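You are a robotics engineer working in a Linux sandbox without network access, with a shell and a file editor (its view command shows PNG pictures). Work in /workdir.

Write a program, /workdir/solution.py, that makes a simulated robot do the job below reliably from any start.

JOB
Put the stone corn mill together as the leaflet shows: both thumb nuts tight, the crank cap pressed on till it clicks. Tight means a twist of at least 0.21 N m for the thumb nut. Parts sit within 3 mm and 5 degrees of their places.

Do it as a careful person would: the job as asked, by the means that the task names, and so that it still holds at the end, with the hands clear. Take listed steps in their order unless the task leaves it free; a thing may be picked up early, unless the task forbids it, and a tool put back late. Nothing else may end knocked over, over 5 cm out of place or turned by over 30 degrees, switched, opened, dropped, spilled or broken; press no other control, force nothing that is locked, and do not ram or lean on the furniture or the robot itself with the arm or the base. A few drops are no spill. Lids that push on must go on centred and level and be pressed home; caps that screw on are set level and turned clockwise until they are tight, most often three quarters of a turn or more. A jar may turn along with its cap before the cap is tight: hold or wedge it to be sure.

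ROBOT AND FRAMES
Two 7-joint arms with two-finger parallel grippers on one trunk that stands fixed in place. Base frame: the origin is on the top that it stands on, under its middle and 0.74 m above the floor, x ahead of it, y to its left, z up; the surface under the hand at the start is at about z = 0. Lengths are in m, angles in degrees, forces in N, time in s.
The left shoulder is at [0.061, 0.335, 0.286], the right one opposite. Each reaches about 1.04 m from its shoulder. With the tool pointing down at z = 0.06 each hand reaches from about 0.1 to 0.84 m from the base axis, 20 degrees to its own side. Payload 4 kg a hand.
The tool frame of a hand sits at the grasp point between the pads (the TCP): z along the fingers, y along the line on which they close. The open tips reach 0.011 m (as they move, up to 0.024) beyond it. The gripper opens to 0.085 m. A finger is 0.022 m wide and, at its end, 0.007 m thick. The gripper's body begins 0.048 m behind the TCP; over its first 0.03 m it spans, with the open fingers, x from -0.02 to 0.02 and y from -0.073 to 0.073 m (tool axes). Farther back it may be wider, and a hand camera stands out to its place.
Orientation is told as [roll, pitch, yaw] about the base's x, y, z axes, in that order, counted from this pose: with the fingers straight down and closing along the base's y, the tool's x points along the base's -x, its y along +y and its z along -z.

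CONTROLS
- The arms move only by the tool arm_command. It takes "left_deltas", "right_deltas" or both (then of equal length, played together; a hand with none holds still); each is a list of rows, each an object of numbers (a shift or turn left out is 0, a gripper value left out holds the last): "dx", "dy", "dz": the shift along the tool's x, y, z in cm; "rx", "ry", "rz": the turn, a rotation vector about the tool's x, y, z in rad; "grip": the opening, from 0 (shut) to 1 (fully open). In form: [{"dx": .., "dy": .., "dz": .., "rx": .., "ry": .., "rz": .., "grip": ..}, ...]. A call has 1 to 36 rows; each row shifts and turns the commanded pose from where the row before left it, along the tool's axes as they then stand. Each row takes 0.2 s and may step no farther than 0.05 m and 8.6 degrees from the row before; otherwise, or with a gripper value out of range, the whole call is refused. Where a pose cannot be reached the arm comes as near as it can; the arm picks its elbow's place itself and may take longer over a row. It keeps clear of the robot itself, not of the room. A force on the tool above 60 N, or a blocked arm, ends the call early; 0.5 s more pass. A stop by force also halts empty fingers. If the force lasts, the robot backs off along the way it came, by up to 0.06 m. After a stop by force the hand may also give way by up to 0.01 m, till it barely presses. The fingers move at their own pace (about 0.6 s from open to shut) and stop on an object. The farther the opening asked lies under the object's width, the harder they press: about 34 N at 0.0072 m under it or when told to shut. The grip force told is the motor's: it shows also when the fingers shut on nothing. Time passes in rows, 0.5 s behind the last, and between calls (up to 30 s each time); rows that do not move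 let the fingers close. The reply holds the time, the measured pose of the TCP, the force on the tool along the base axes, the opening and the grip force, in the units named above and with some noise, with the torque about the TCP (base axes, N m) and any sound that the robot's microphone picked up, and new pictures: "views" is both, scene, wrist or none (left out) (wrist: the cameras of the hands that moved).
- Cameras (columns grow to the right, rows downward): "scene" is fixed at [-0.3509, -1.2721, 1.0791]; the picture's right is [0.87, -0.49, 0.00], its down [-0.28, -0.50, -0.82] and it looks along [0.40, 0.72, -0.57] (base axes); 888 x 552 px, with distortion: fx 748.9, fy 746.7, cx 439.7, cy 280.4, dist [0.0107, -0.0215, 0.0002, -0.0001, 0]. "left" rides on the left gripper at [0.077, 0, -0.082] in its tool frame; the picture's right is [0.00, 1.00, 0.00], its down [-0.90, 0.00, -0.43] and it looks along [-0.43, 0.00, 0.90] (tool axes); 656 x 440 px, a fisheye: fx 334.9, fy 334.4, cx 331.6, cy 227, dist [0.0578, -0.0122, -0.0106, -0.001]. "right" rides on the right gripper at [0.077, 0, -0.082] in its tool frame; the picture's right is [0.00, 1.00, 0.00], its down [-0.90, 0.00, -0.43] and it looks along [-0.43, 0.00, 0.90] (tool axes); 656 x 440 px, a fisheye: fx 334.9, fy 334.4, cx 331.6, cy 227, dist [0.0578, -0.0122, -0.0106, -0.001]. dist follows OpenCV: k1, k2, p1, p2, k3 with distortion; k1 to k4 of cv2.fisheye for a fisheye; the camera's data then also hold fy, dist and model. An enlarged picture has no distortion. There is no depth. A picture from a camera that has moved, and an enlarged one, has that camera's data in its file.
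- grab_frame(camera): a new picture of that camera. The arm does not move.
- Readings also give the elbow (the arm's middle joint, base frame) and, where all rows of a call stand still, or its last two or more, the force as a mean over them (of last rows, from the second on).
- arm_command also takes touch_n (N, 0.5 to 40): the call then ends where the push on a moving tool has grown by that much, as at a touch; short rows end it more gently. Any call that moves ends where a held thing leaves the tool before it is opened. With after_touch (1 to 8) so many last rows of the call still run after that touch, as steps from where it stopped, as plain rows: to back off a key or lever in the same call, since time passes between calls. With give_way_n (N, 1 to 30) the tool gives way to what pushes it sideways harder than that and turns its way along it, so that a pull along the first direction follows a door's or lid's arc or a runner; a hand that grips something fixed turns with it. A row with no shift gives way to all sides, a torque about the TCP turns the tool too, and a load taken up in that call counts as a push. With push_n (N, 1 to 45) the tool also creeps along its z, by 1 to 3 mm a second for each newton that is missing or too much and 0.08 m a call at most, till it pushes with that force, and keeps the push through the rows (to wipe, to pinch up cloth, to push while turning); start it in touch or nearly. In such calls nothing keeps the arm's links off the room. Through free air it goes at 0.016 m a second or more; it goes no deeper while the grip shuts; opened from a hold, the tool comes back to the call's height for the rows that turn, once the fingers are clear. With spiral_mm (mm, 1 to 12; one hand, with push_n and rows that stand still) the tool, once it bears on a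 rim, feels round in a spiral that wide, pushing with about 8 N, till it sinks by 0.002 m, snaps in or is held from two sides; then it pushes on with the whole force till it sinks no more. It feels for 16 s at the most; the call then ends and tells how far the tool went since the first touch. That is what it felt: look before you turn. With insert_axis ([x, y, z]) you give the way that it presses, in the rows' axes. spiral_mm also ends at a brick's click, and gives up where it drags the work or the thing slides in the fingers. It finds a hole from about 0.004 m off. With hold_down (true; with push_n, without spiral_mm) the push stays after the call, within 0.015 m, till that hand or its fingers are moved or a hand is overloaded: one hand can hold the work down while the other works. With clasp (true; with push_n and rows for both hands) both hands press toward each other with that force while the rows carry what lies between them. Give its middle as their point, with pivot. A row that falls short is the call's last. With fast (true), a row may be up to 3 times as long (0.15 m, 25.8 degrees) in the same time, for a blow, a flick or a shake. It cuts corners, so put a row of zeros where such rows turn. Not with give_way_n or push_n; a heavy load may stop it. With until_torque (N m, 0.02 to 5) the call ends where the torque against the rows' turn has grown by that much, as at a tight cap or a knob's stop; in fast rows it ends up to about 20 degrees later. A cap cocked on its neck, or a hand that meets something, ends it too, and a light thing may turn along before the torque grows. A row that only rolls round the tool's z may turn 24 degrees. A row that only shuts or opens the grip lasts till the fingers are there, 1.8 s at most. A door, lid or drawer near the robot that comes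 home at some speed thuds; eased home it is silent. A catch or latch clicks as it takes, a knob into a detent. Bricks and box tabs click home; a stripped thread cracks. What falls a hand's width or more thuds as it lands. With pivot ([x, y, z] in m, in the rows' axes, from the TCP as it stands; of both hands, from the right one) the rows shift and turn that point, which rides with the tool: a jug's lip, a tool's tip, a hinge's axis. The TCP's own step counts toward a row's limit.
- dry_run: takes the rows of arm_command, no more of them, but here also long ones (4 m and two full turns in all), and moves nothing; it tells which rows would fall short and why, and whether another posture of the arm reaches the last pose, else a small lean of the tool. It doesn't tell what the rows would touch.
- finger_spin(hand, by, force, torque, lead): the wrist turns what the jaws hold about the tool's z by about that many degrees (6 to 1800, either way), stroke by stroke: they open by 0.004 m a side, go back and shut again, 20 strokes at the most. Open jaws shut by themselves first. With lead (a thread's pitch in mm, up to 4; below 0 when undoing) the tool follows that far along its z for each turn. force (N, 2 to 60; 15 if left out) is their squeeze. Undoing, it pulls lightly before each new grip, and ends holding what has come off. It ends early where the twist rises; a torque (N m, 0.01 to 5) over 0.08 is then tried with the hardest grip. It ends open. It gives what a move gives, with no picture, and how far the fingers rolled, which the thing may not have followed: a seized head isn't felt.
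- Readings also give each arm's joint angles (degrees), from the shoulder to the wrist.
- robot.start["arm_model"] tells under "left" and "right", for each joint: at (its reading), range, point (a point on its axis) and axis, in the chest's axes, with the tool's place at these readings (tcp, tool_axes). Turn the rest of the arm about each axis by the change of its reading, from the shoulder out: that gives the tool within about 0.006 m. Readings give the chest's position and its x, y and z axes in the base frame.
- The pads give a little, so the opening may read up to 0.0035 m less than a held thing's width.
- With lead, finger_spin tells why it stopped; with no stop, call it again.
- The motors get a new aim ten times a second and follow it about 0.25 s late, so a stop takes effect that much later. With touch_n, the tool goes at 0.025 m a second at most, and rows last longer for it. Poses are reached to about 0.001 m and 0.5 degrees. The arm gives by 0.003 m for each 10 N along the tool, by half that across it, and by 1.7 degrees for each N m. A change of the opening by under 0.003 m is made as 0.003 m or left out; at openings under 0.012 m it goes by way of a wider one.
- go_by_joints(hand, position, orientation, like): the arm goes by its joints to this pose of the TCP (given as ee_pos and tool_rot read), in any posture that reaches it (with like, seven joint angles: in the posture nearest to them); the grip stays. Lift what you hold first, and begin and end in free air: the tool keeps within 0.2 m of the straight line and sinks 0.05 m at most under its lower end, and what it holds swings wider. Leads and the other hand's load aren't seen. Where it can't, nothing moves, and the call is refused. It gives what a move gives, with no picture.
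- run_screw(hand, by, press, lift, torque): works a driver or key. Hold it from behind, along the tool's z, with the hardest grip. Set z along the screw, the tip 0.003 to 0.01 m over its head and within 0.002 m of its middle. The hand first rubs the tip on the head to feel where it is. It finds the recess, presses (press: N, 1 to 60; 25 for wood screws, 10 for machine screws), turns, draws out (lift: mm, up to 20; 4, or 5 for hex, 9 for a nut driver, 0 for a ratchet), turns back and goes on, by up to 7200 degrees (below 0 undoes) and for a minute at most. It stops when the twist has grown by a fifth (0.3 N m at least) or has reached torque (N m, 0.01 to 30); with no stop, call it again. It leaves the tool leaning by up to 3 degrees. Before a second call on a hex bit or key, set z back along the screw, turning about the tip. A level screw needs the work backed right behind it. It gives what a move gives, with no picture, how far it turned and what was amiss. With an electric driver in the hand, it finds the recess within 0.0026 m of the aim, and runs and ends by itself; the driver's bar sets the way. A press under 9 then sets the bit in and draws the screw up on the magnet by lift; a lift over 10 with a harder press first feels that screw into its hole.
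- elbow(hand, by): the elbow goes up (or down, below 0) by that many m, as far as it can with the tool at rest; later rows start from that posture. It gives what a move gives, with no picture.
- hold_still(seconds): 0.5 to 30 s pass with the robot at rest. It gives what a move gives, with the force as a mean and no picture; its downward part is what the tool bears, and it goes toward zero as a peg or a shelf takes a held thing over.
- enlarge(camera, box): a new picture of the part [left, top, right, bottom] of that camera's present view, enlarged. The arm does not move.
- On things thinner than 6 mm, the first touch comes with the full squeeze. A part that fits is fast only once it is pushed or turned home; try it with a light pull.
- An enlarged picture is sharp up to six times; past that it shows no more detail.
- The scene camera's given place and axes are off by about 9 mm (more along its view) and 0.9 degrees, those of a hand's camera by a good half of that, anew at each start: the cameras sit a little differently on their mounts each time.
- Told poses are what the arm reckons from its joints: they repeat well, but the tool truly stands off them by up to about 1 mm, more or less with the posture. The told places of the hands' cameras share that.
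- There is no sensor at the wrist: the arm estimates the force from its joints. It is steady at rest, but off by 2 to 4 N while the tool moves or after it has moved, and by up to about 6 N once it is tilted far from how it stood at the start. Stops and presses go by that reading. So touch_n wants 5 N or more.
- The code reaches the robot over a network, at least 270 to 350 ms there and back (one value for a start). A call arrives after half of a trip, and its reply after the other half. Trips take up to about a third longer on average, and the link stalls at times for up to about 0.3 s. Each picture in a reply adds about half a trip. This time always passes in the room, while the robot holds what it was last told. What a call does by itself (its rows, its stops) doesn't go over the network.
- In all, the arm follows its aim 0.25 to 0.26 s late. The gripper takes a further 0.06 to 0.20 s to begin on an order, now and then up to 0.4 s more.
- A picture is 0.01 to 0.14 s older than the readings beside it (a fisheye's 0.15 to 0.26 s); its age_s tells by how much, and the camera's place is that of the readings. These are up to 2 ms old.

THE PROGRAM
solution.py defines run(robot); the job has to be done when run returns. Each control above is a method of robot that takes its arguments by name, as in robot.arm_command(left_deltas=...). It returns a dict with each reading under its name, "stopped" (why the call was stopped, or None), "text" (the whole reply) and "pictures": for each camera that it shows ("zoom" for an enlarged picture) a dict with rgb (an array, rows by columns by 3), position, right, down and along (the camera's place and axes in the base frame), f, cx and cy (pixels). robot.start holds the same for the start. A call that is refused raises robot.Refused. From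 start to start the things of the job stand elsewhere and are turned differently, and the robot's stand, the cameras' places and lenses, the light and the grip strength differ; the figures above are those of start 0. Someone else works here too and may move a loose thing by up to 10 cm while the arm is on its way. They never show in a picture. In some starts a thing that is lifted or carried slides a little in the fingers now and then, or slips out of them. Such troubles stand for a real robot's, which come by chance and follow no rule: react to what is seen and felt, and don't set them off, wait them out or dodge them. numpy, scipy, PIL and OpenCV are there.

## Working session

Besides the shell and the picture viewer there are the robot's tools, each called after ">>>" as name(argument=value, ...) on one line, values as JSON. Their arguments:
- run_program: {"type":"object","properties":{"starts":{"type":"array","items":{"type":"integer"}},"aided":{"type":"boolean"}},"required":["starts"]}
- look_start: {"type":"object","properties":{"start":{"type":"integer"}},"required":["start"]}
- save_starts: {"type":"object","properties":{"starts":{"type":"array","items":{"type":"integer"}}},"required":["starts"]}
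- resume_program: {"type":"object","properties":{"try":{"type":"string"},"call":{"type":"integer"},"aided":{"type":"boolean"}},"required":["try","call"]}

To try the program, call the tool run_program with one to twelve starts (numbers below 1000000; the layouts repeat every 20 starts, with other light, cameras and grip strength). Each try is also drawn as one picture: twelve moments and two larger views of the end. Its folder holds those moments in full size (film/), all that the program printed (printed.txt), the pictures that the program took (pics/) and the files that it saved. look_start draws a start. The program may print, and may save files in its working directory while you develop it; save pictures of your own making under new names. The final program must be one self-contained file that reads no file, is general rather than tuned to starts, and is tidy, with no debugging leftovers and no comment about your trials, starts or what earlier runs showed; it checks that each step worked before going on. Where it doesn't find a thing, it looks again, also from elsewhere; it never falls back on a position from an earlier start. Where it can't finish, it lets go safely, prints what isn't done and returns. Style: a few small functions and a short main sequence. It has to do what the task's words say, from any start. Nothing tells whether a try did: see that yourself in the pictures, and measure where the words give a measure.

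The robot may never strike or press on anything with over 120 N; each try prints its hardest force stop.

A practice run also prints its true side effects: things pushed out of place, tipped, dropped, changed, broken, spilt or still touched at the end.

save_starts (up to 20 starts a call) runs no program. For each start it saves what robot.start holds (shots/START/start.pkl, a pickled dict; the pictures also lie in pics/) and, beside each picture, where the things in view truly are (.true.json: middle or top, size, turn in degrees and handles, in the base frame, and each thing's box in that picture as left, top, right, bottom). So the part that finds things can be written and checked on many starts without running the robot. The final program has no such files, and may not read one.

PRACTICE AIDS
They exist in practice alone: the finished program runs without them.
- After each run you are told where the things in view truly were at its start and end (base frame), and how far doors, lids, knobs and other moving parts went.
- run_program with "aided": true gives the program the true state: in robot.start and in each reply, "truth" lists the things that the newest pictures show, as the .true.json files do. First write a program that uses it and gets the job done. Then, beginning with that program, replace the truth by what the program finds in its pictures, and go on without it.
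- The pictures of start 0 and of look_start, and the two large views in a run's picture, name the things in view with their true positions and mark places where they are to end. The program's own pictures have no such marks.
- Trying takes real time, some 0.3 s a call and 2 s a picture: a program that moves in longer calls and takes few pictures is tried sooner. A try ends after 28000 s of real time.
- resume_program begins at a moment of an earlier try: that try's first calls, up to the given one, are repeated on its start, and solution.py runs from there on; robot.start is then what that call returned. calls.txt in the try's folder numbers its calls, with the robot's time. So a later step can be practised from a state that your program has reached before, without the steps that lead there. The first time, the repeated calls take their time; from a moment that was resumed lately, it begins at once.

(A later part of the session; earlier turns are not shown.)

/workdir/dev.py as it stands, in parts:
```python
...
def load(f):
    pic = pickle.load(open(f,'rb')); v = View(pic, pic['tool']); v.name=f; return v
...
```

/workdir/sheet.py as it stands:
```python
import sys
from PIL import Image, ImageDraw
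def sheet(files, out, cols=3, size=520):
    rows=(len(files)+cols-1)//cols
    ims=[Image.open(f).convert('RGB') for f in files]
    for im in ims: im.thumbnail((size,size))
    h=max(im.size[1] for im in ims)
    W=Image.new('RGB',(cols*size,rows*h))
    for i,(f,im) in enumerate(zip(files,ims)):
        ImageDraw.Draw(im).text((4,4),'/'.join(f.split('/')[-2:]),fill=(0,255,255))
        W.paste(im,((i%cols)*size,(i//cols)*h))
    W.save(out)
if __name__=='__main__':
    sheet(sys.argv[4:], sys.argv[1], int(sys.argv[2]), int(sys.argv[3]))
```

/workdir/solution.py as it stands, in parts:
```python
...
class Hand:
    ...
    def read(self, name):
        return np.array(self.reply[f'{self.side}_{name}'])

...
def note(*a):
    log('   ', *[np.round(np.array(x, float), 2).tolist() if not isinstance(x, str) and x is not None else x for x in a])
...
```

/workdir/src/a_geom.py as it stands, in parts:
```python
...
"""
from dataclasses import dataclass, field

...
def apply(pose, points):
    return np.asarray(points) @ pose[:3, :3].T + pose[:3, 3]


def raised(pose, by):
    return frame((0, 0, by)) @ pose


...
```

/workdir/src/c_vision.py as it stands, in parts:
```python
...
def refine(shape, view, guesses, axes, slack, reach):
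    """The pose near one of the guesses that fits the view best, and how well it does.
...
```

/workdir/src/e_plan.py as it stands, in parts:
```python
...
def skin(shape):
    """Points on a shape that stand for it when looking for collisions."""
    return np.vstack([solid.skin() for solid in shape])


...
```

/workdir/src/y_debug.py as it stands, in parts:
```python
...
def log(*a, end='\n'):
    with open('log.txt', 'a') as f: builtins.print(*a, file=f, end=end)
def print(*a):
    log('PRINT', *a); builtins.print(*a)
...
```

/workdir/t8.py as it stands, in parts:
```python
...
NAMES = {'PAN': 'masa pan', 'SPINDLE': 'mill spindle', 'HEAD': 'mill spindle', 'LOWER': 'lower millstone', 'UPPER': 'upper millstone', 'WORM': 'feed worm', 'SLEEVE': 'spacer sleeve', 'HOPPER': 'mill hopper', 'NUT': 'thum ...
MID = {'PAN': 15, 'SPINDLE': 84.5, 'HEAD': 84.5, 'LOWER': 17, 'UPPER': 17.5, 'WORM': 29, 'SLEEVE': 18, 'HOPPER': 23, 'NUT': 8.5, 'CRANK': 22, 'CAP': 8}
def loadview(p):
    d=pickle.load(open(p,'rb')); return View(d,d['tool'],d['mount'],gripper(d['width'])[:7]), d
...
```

```bash
cd /workdir && cat src/f_job.py
```

```text
# ------------------------------------------------------------------ looking round

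def find_foot(views):
    return Survey(views).find(PLATE, (RED, PLATE[0]), [(upright((0, 0, BOARD), yaw), 1) for yaw in range(-20, 21, 5)])


def park(bench, hand):
    """Take a hand out of the way, with the elbow up."""
    rest = tool((0.40, hand.sign * 0.40 - 0.08 + 0.5 * bench.mill[1, 3], 0.34), 0)
    if norm((hand.pose - rest)[:3, 3]) > 0.01:
        bench.travel(hand, rest)
    if abs(hand.read('joint angles')[2]) > 25:
        hand.swing(rest)


def take_turn(bench, hand):
    """Make room for one hand to work."""
    for other in bench.hands:
        if other is not hand or abs(hand.read('joint angles')[2]) > 45:
            park(bench, other)


def calibrate(bench, hand):
    """Find the foot exactly, and the camera's true place on the hand, from views all round the foot."""
    take_turn(bench, hand)
    bench.travel(hand, tool(apply(bench.mill, (0, 0, 0.24)), 0))
    views = [hand.look()]
    hand.mill = find_foot(views)
    if hand.mill is None:
        raise Trouble('the foot is not where it seemed to be')
    for y, turn in ((None, 0), (-STUD, 0), (0, -80), (STUD, 0), (0, 80)):
        if y is not None:
            at = apply(hand.mill, (0, y * hand.sign / 1000, 0.165))
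            bench.travel(hand, tool(at, bearing(at - hand.shoulder) + turn))
            views += [hand.look([solid], hand.mill, 0.012) for solid in FOOT if solid.at[1] * y * hand.sign >= 0]
        mount, mill = hand.mount, hand.mill
        values, quality = fit(FOOT, views, lambda v, view: inv(view.tool @ mount @ frame(v[:3], v[3:6]))
                              @ mill @ upright((*v[6:8], 0), v[8]), [0.005] * 3 + [0.6] * 3 + [0.01, 0.01, 3], 0.015)
        hand.mount, hand.mill = mount @ frame(values[:3], values[3:6]), mill @ upright((*values[6:8], 0), values[8])
        note('calibrate', quality, values[:3] * 1000, values[3:6], hand.mill[:3, 3] * 1000, heading(hand.mill))
    if quality < 0.3:
        raise Trouble('the foot was not recognised')
    bench.mill = hand.mill


def set_up(bench):
    """Find the foot, from elsewhere if need be, and get to know both cameras."""
    for x in (0.36, 0.28, 0.46):
        for hand in bench.hands[::-1]:
            hand.swing(tool((x, 0.3 * hand.sign - 0.03, 0.34), 0))
        bench.mill = find_foot([hand.look() for hand in bench.hands])
        if bench.mill is not None:
            break
    else:
        raise Trouble('the mill foot was not found')
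    for hand in bench.hands[::-1]:
        bench.parts[1].pose = bench.mill @ frame((*np.array(HOLDER) / 1000, 0))
        calibrate(bench, hand)


def survey(bench):
    """Look over the whole board for the loose parts, and again from elsewhere if one is missing."""
    for x, height in ((-0.01, 0.28), (-0.07, 0.24), (0.06, 0.32)):
        views = []
        for hand in sorted(bench.hands, key=lambda hand: hand.sign * hand.pose[1, 3]):
            take_turn(bench, hand)
            hand.set_fingers(0.085)
            for y in (0.04, 0.19, 0.34):
                bench.travel(hand, tool(apply(bench.mill, (x, hand.sign * y, height)), 0))
                views.append(hand.look())
        bench.identify(views)
        if all(part.pose is not None for part in bench.parts):
            return


def locate(hand, shape, pose, turns=(0,), reach=0.008):
    """The exact pose of a thing that stands near that pose, perhaps turned, or None."""
    guesses = [pose @ upright((0, 0, 0), turn) for turn in turns]
    found, quality = refine(shape, hand.look(shape, pose, reach + 0.004), guesses, pose,
                            [reach, reach, 1e-6, 1e-3, 1e-3, 5], reach)
    note('locate', quality, (found - pose)[:2, 3] * 1000, wrap(heading(found) - heading(pose)))
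    return found if quality > 0.3 else None


def seated(hand, part, seat):
    """The part's pose if the camera shows it down on its seat, or None."""
    droop = frame(turn=(0, PLAY * (part.name == 'crank'), 0))
    guesses = [seat @ upright((0, 0, 0), turn) @ droop for turn in part.turns]
    found, quality = refine(part.shape, hand.look(part.shape, guesses[0], 0.008), guesses, seat,
                            [0.002, 0.002, 0.002, 1, 1, 3], 0.005)
    off = (found - seat)[:3, 3]
    note('seated', quality, (inv(hand.mill) @ found)[:3, 3] * 1000 - np.array(part.seat) * (0, 1, 1), turn_of(inv(guesses[0]) @ found))
    return found if quality > 0.35 and abs(off[2]) < 0.003 and norm(off[:2]) < 0.005 else None


# ------------------------------------------------------------------ handling

class Load:
    """A part in a hand."""

    def __init__(self, bench, part, grip, hand, hold):
        """Look at the part closely and close the fingers on it."""
        self.bench, self.part, self.hand, self.width = bench, part, hand, grip.width / 1000
        take_turn(bench, hand)
        hand.set_fingers(self.width + 2 * GAPE)
        tall = max(skin(part.shape)[:, 2].max(), 0.038)
        bench.travel(hand, raised(part.pose @ hold, 0.03 + tall - grip.at[2] / 1000))
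        pose = locate(hand, part.shape, part.pose, part.turns)
        if pose is None:
            raise Trouble(f'the {part.name} is not where it was')
        part.pose = pose
        hand.go(raised(pose @ hold, hand.pose[2, 3] - (pose @ hold)[2, 3]))
        if hand.move(pose @ hold, touch_n=10):
            raise Trouble(f'something is in the way of the fingers at the {part.name}')
        hand.set_fingers(0)
        self.held = inv(hand.pose) @ pose
        self.held[1, 3] = inv(hold)[1, 3]
        self.check()
        bench.load = self

    @property
    def pose(self):
        return self.hand.pose @ self.held

    def above(self, place):
        return self.pose[2, 3] - place[2, 3]

    def is_held(self):
        return abs(self.hand.read('width') - self.width + 0.0005) < min(0.004, self.width * 0.6)

    def check(self):
        if not self.is_held():
            raise Trouble(f'the {self.part.name} is not in the fingers')

    def inspect(self):
        """See how the part sits in the fingers now: it may have slid down in them."""
        self.check()
        hand, shape = self.hand, self.part.shape
        pads = hand.pose @ frame((0, 0, tip(self.width) - 0.005))
        spare = apply(self.pose, skin(shape))[:, 2].max() - pads[2, 3]
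        guesses = [raised(self.pose, -slide) for slide in np.arange(0, np.clip(spare, 0.001, 0.025), 0.007)]
        found, quality = refine(shape, hand.look(shape, self.pose, 0.012), guesses, pads,
                                [0.002, 0.0005, 0.003, 1, 4, 3], 0.005)
        note('in hand', quality, (inv(pads) @ found @ inv(self.pose) @ pads)[:3, 3] * 1000, turn_of(inv(pads) @ found @ inv(self.pose) @ pads))
        if quality > 0.25:
            self.held = inv(hand.pose) @ found

    def carry(self, place):
        self.hand.go(raised(self.hand.aim, 0.045 if self.part.name == 'spindle' else 0.02), step=0.01)
        self.bench.travel(self.hand, place @ inv(self.held), self)
        self.inspect()

    def line_up(self, place):
        self.hand.go(raised(place, self.above(place)) @ inv(self.held))

    def sink(self, place):
        """Straight down, until it touches."""
        self.hand.move(raised(self.hand.aim, -self.above(place) - 0.03), step=0.003, touch_n=7)
        note('above', self.above(place) * 1000)
        self.check()

    def slide_on(self, seat, entry, rest):
        """Slide the part down to `rest` above its seat; where it catches, look again and feel for the way."""
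        for attempt in range(4):
            self.line_up(seat)
            self.sink(seat)
            if self.above(seat) > rest:
                self.inspect()
            if self.above(seat) > rest and attempt:
                self.hand.send([{}], push_n=10, spiral_mm=4, insert_axis=(-self.hand.pose[2, :3]).tolist())
                self.sink(seat)
            if self.above(seat) <= rest:
                return
            self.hand.move(raised(self.hand.pose, entry + 0.008 - self.above(seat)), step=0.005)
            self.inspect()
        raise Trouble(f'the {self.part.name} does not go down')

    def release(self, place, rise):
        self.hand.set_fingers(self.width + 2 * GAPE)
        self.part.pose, self.bench.load = place, None
        self.hand.move(raised(self.hand.pose, rise))

    def put_down(self, place):
        self.carry(raised(place, 0.065 if self.part.name == 'spindle' else 0.015))
        self.line_up(place)
        self.sink(place)
        self.release(place, 0.05)


def fetch(bench, part):
    """Take a part in its proper grip, after moving it into the open if need be; returns it and its seat."""
    twins = [twin for twin in bench.parts if twin.name == part.name and not twin.home and twin.pose is not None]
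    if not twins:
        raise Trouble(f'the {part.name} was not found')
    for _ in range(3):
        for twin in twins:
            part.pose, twin.pose = twin.pose, part.pose
            plan = bench.choose(part, part.grip, lambda hand: seats(part, hand.mill))
            if plan:
                return Load(bench, part, part.grip, *plan[:2]), plan[2]
        places, grip, twins = bench.free_places(part), part.spare or part.grip, [part]
        plan = bench.choose(part, grip, lambda hand: places)
        if plan is None:
            break
        Load(bench, part, grip, *plan[:2]).put_down(plan[2])
    raise Trouble(f'there is no way to take the {part.name}')


# ------------------------------------------------------------------ the job

def twist(hand, goal):
    """Turn what the fingers hold and let go; returns the twist (N m) that it took in the end."""
    stopped = hand.follow([hand.aim] + hand.line(hand.aim, goal, 0.01), until_torque=HARD)
    holding = hand.read('moment')[2]
    hand.set_fingers(0.036)
    note('twist', holding, hand.read('moment')[2])
    return HARD if 'torque' in stopped else holding - hand.read('moment')[2]


def tighten(load, seat):
    """Run a nut down its stud in half turns, then go on in short strokes until it is tight."""
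    hand, middle = load.hand, bearing(seat[:3, 3] - load.hand.shoulder)

    def holding(gap, turn):
        return seat @ upright((0, 0, max(gap, 0)), middle + turn - heading(seat @ inv(load.held))) @ inv(load.held)

    gap, down, best = load.above(seat), False, 0
    for stroke in range(45):
        start = wrap(heading(hand.pose) - middle)
        end = start - 45 if down else -90
        torque = twist(hand, holding(gap - PITCH * (start - end) / 360, end))
        gap -= PITCH * (start - wrap(heading(hand.pose) - middle)) / 360
        note('stroke', gap * 1000, torque)
        best = max(best, torque * down)
        if best > TIGHT + 0.05:
            return
        down = down or gap < -0.0005 or (gap < 0.002 and torque > TIGHT)
        hand.go(holding(gap, 90 - 9 * (stroke % 4) * down))  # the grip falls on other ribs each time
        hand.set_fingers(0)
        load.check()
    if best < TIGHT:
        raise Trouble('the thumb nut does not get tight')


def press_home(hand):
    """Press on the cap, harder and harder, until it clicks."""
    for force in (16, 24, 32):
        hand.send([{}] * 8, push_n=force)
        if set(hand.sounds) - {'thud'}:
            return
    raise Trouble('the cap did not click')


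def way_on(bench, hand, part, seat):
    """The seat, lined up with the spindle for the parts that fit it closely."""
    spindle = seats(bench.parts[1], hand.mill)[0]
    if part.name in ('crank', 'cap'):
        hand.go(hand.aim @ frame((0, 0.03, 0)))  # the part would hide the spindle's head
        shape, turns = (HEAD, bench.parts[1].turns) if part.name == 'crank' else (HEAD[1:], (0,))
        head = locate(hand, shape, spindle, turns, 0.005)
        spindle = seat if head is None else head
    elif part.name != 'lower stone':
        return seat
    return upright((*spindle[:2, 3], seat[2, 3]), heading(seat) + wrap(heading(spindle) - heading(seat), 90) * bool(part.yaws))


def fit_part(bench, part):
    """One step of the leaflet."""
    load, seat = fetch(bench, part)
    hand, entry = load.hand, part.entry / 1000
    load.carry(raised(seat, entry + 0.03))
    hand.sounds.clear()
    way = way_on(bench, hand, part, seat)
    load.slide_on(way, entry, 0.0105 if part.name == 'thumb nut' else 0.003)
    bench.load = None
    if part.name == 'thumb nut':
        tighten(load, seat)
    if part.name == 'cap':
        press_home(hand)
    if way is not seat:
        hand.move(raised(seat, load.above(seat)) @ inv(load.held))
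    part.home = True
    load.release(seat, entry + 0.03)
    if seated(hand, part, seat) is None:
        raise Trouble(f'the {part.name} does not show on its seat')


def point_crank(bench, crank):
    """Turn the crank, and the spindle with it, until it points as the leaflet shows."""
    plan = bench.choose(crank, crank.grip, lambda hand: seats(crank, hand.mill))
    if plan is None:
        raise Trouble('the crank is out of reach')
    hand, hold, seat = plan
    take_turn(bench, hand)
    for _ in range(3):
        hand.set_fingers(crank.grip.width / 1000 + 2 * GAPE)
        bench.travel(hand, raised(seat @ hold, 0.055))
        pose = seated(hand, crank, seat)
        if pose is None:
            raise Trouble('the crank does not show on its seat')
        off = wrap(heading(seat) - heading(pose))
        if abs(off) < 2 or hand.move(seat @ hold, touch_n=10):
            return
        hand.set_fingers(0)
        hand.move(*[seat @ upright((0, 0, 0), turn) @ hold for turn in (off + np.sign(off) * PLAY, off)])


def let_go(bench):
    """Put back what a hand still holds, open the fingers and draw them clear."""
    load = bench.load
    if load:
        load.hand.send([{}] * 4)
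        load.width = load.hand.read('width')
        if load.width > 0.001:
            load.put_down(load.part.pose)
    bench.load = None
    for hand in bench.hands:
        hand.set_fingers(hand.read('width') + 2 * GAPE)
        hand.move(raised(hand.pose, max(0.28 - hand.pose[2, 3], 0)))


def recover(bench, part):
    """After a mishap: see whether the part is on its seat, and else look over the board afresh."""
    let_go(bench)
    was_home, part.home = part.home, False
    for hand in bench.hands:
        seat = seats(part, hand.mill)[0]
        if norm((hand.pose - seat)[:2, 3]) < 0.07:
            hand.set_fingers(0.085)
            hand.go(raised(hand.pose, 0.25 - hand.pose[2, 3]))
            part.home = seated(hand, part, seat) is not None and (was_home or part.name not in ('thumb nut', 'cap'))
            part.pose = seat
    if not part.home:
        survey(bench)


def persist(bench, part):
    """Do a step, and set about it anew after a mishap."""
    for attempt in range(5):
        try:
            if attempt:
                recover(bench, part)
            if not part.home:
                fit_part(bench, part)
            return
        except Trouble as trouble:
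            print(trouble)
    raise Trouble(f'gave up on the {part.name}')


def run(robot):
    bench = Bench(robot)
    try:
        set_up(bench)
        survey(bench)
        for part in bench.parts:
            persist(bench, part)
        point_crank(bench, bench.parts[-2])
    except (Trouble, robot.Refused) as trouble:
        print(trouble)
    try:
        let_go(bench)
        for hand in bench.hands if bench.mill is not None else []:
            park(bench, hand)
    except (Trouble, robot.Refused) as trouble:
        print(trouble)
    undone = [part.name for part in bench.parts if not part.home]
    print('not fitted: ' + ', '.join(undone) if undone else 'the mill is assembled')
```

```bash
cd /workdir && cp -r src src_bak2 && python3 - <<'E'
import re
p='src/f_job.py'; s=open(p).read()
s=s.replace("[0.002, 0.0005, 0.003, 1, 4, 3], 0.005)","[0.001, 0.0005, 0.0015, 1, 4, 3], 0.005)")
s=s.replace("np.arange(0, np.clip(spare, 0.001, 0.025), 0.007)]","np.arange(0, np.clip(spare, 0.006, 0.025), 0.005)]")
open(p,'w').write(s)
p='src/a_geom.py'; s=open(p).read()
s=s.replace("from dataclasses import dataclass, field","from dataclasses import dataclass")
open(p,'w').write(s)
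p='src/c_vision.py'; s=open(p).read()
s=s.replace("field_","field")
open(p,'w').write(s)
E
grep -n "field" src/*.py; cat t8b.py; cat > final.sh <<'E'
#!/bin/bash
# final.sh : build without the development aids
cat src/[a-h]_*.py | grep -v '^ *note(' > solution.py
python3 -m py_compile solution.py && python3 -m pyflakes solution.py 2>/dev/null; wc -l solution.py
E
chmod +x final.sh
```

```text
src/c_vision.py:64:        field = edge_field(self.rgb, step)
src/c_vision.py:66:        found = sample(field, pixels + shifts[:, None])
src/c_vision.py:76:def edge_field(rgb, blur):
src/c_xsurvey.py:28:                total, weight = total + trust * np.dstack([edge_field(image * 90, 1), colours(image)]), weight + trust
import pickle, numpy as np, collections
np.set_printoptions(precision=1, suppress=True, linewidth=200)
R=pickle.load(open('/tmp/inhand.pkl','rb'))
for name in dict.fromkeys(r[1] for r in R):
    rs=[r for r in R if r[1]==name]
    def st(E):
        E=np.array(E); h=np.hypot(E[:,0],E[:,1]); return f'xy {np.sqrt((h**2).mean()):.2f}/{h.max():.1f} z {np.sqrt((E[:,2]**2).mean()):.1f}/{abs(E[:,2]).max():.1f}'
    print(f'{name:8s}',len(rs),'none',st([r[2] for r in rs]))
    for k in range(4):
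        print('     ',k,' | '.join(st([max(enumerate(r[3][k]),key=lambda x:x[1][1]+b*(x[0]==0))[1][0] for r in rs]) for b in (0.07,0.15,9)))
```

```bash
cd /workdir && cat t8.py dev.py; ls runs | tail -40; nproc
```

```text
from dev import *
import glob, pickle, sys, collections
from multiprocessing import Pool
np.set_printoptions(precision=1, suppress=True, linewidth=200)
NAMES = {'PAN': 'masa pan', 'SPINDLE': 'mill spindle', 'HEAD': 'mill spindle', 'LOWER': 'lower millstone', 'UPPER': 'upper millstone', 'WORM': 'feed worm', 'SLEEVE': 'spacer sleeve', 'HOPPER': 'mill hopper', 'NUT': 'thumb nut', 'CRANK': 'mill crank', 'CAP': 'crank cap'}
MID = {'PAN': 15, 'SPINDLE': 84.5, 'HEAD': 84.5, 'LOWER': 17, 'UPPER': 17.5, 'WORM': 29, 'SLEEVE': 18, 'HOPPER': 23, 'NUT': 8.5, 'CRANK': 22, 'CAP': 8}
def loadview(p):
    d=pickle.load(open(p,'rb')); return View(d,d['tool'],d['mount'],gripper(d['width'])[:7]), d
SL=[[0.002, 0.0005, 0.003, 1, 4, 3],[0.001, 0.0005, 0.003, 1, 4, 3],[0.0006, 0.0005, 0.003, 1, 4, 3],[0.001, 0.0005, 0.0015, 1, 4, 3]]
def job(f):
    F=pickle.load(open(f,'rb')); v,d=loadview(f.replace('/f','/v')); name=F['shape'][0]; shape=globals()[name]
    ts=[t for t in d['truth'] if t['name']==NAMES[name]]
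    if not ts: return None
    def err(p):
        mid = apply(p, (0.041 * (name == 'CRANK'), 0, MID[name] / 1000)); return min((t['centre']-mid for t in ts),key=norm)*1000
    G=F['guesses'][:4]
    return f,name,err(G[0]),[[(err(p),q) for p,q in [refine(shape,v,[g],F['axes'],s,0.005) for g in G]] for s in SL]
if __name__=='__main__':
    files=[]
    for run in sorted(glob.glob('runs/019*')+glob.glob('runs/020*')+glob.glob('runs/022*')):
        L=open(run+'/log.txt').read().split('\n'); first=False
        for l in L:
            if "'grip': 0.0" in l: first=True
            if 'in hand' in l and first: files.append(run+'/f'+l.split('(o')[1][:3]+'.pkl'); first=False
    print(len(files)); R=[r for r in Pool(2).map(job,files) if r]; pickle.dump(R,open('/tmp/inhand.pkl','wb'))
import sys, glob, pickle, time
from PIL import Image
for f in sorted(glob.glob('/workdir/src/[a-f]_*.py')): exec(compile(open(f).read(), f, 'exec'))
np.set_printoptions(precision=3, suppress=True, linewidth=200)
from sheet import sheet
def load(f):
    pic = pickle.load(open(f,'rb')); v = View(pic, pic['tool']); v.name=f; return v
def draw(v, shape, pose, name, crop=False):
    im = v.lens['rgb'].copy(); _, px, n = v.trace(shape, pose)
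    for u in px: cv2.circle(im,(int(u[0]*8),int(u[1]*8)),7,(0,255,255),-1,cv2.LINE_AA,3)
    Image.fromarray(im).save(name); return name
def note(*a): pass
015_start65
015_start68
015_start77
015_start79
016_start65
017_start65
018_start65
019_start34
019_start35
019_start36
019_start38
019_start41
019_start65
019_start77
019_start79
020_start100
020_start101
020_start102
020_start103
020_start104
020_start105
020_start106
020_start107
020_start108
020_start109
020_start110
020_start111
021_start102
022_start100
022_start103
022_start106
022_start107
022_start110
022_start112
022_start113
022_start114
022_start115
022_start116
022_start117
022_start43
2
```

```bash
cd /workdir && cat > t10.py <<'E'
from t8 import *
def job2(f):
    F=pickle.load(open(f,'rb')); v,d=loadview(f.replace('/f','/v')); name=F['shape'][0]; shape=globals()[name]
    ts=[t for t in d['truth'] if t['name']==NAMES[name]]
    if not ts: return None
    def err(p):
        mid = apply(p, (0.041 * (name == 'CRANK'), 0, MID[name] / 1000)); return min((t['centre']-mid for t in ts),key=norm)*1000
    G=F['guesses'][0]; spare=apply(G,skin(shape))[:,2].max()-F['axes'][2,3]
    out=[]
    for step,lo in ((0.007,0.001),(0.005,0.006)):
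        gs=[raised(G,-s) for s in np.arange(0,np.clip(spare,lo,0.025),step)]
        out.append([(err(p),q) for p,q in [refine(shape,v,[g],F['axes'],[0.001, 0.0005, 0.0015, 1, 4, 3],0.005) for g in gs]])
    return f,name,err(G),out
if __name__=='__main__':
    files=[]
    for run in sorted(glob.glob('runs/019*')+glob.glob('runs/020*')+glob.glob('runs/022*')):
        L=open(run+'/log.txt').read().split('\n'); first=False
        for l in L:
            if "'grip': 0.0" in l: first=True
            if 'in hand' in l and first: files.append(run+'/f'+l.split('(o')[1][:3]+'.pkl'); first=False
    print(len(files)); R=[r for r in Pool(2).map(job2,files) if r]; pickle.dump(R,open('/tmp/inhand2.pkl','wb'))
E
time timeout 570 python3 t10.py; sed 's/inhand.pkl/inhand2.pkl/; s/range(4)/range(2)/' t8b.py > t10b.py; python3 t10b.py
```

```text
407
PAN      32 none xy 0.65/1.3 z 1.8/6.5
      0 xy 0.59/1.7 z 0.7/2.5 | xy 0.59/1.7 z 0.7/2.5 | xy 0.69/2.0 z 1.3/5.0
      1 xy 0.59/1.7 z 0.7/2.5 | xy 0.59/1.7 z 0.7/2.5 | xy 0.69/2.0 z 1.3/5.0
SPINDLE  32 none xy 0.66/1.2 z 3.2/17.7
      0 xy 0.63/1.3 z 0.4/1.5 | xy 0.63/1.3 z 0.4/1.5 | xy 0.68/1.5 z 3.0/16.7
      1 xy 0.63/1.3 z 0.4/1.3 | xy 0.63/1.3 z 0.4/1.3 | xy 0.68/1.5 z 3.0/16.7
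LOWER    31 none xy 0.71/1.2 z 1.4/5.4
      0 xy 0.57/1.0 z 0.5/1.5 | xy 0.57/1.0 z 0.5/1.5 | xy 0.57/1.0 z 0.5/1.5
      1 xy 0.57/1.0 z 0.4/0.7 | xy 0.57/1.0 z 0.4/0.7 | xy 0.57/1.0 z 0.5/1.5
UPPER    31 none xy 0.95/1.9 z 1.6/5.9
      0 xy 0.67/1.2 z 0.4/0.9 | xy 0.67/1.2 z 0.4/0.9 | xy 0.67/1.2 z 0.4/0.9
      1 xy 0.67/1.2 z 0.4/0.9 | xy 0.67/1.2 z 0.4/0.9 | xy 0.67/1.2 z 0.4/0.9
WORM     30 none xy 0.73/1.5 z 0.3/0.8
      0 xy 0.67/1.4 z 0.4/0.8 | xy 0.67/1.4 z 0.4/0.8 | xy 0.67/1.4 z 0.4/0.8
      1 xy 0.67/1.4 z 0.4/0.8 | xy 0.67/1.4 z 0.4/0.8 | xy 0.67/1.4 z 0.4/0.8
SLEEVE   60 none xy 0.76/2.0 z 0.5/1.9
      0 xy 0.80/2.4 z 0.5/1.3 | xy 0.80/2.4 z 0.5/1.3 | xy 0.80/2.4 z 0.5/1.3
      1 xy 0.80/2.4 z 0.5/1.3 | xy 0.80/2.4 z 0.5/1.3 | xy 0.80/2.4 z 0.5/1.3
HOPPER   30 none xy 1.30/2.3 z 2.1/7.1
      0 xy 1.03/3.1 z 1.6/5.5 | xy 1.03/3.1 z 1.6/5.5 | xy 1.03/3.1 z 1.6/5.5
      1 xy 0.88/1.8 z 1.3/5.5 | xy 0.87/1.8 z 1.3/5.5 | xy 1.03/3.1 z 1.6/5.5
NUT      86 none xy 0.72/2.0 z 0.4/0.9
      0 xy 0.67/2.0 z 0.4/0.7 | xy 0.67/2.0 z 0.4/0.7 | xy 0.67/2.0 z 0.4/0.7
      1 xy 0.67/2.0 z 0.4/0.7 | xy 0.67/2.0 z 0.4/0.7 | xy 0.67/2.0 z 0.4/0.7
CRANK    38 none xy 0.96/2.2 z 0.6/2.2
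      0 xy 0.78/1.5 z 0.6/1.2 | xy 0.78/1.5 z 0.6/1.2 | xy 0.78/1.5 z 0.6/1.2
      1 xy 0.78/1.5 z 0.6/1.2 | xy 0.78/1.5 z 0.6/1.2 | xy 0.78/1.5 z 0.6/1.2
CAP      37 none xy 0.57/1.0 z 0.7/2.3
      0 xy 0.63/1.3 z 0.5/1.1 | xy 0.63/1.3 z 0.5/1.1 | xy 0.63/1.3 z 0.5/1.1
      1 xy 0.63/1.3 z 0.5/1.1 | xy 0.63/1.3 z 0.5/1.1 | xy 0.63/1.3 z 0.5/1.1
real	1m48.089s
user	3m26.587s
sys	0m5.214s
```

```bash
cd /workdir && ./final.sh && grep -n "note\|truth" solution.py; cp solution.py final_v1.py
```

```text
1058 solution.py
```

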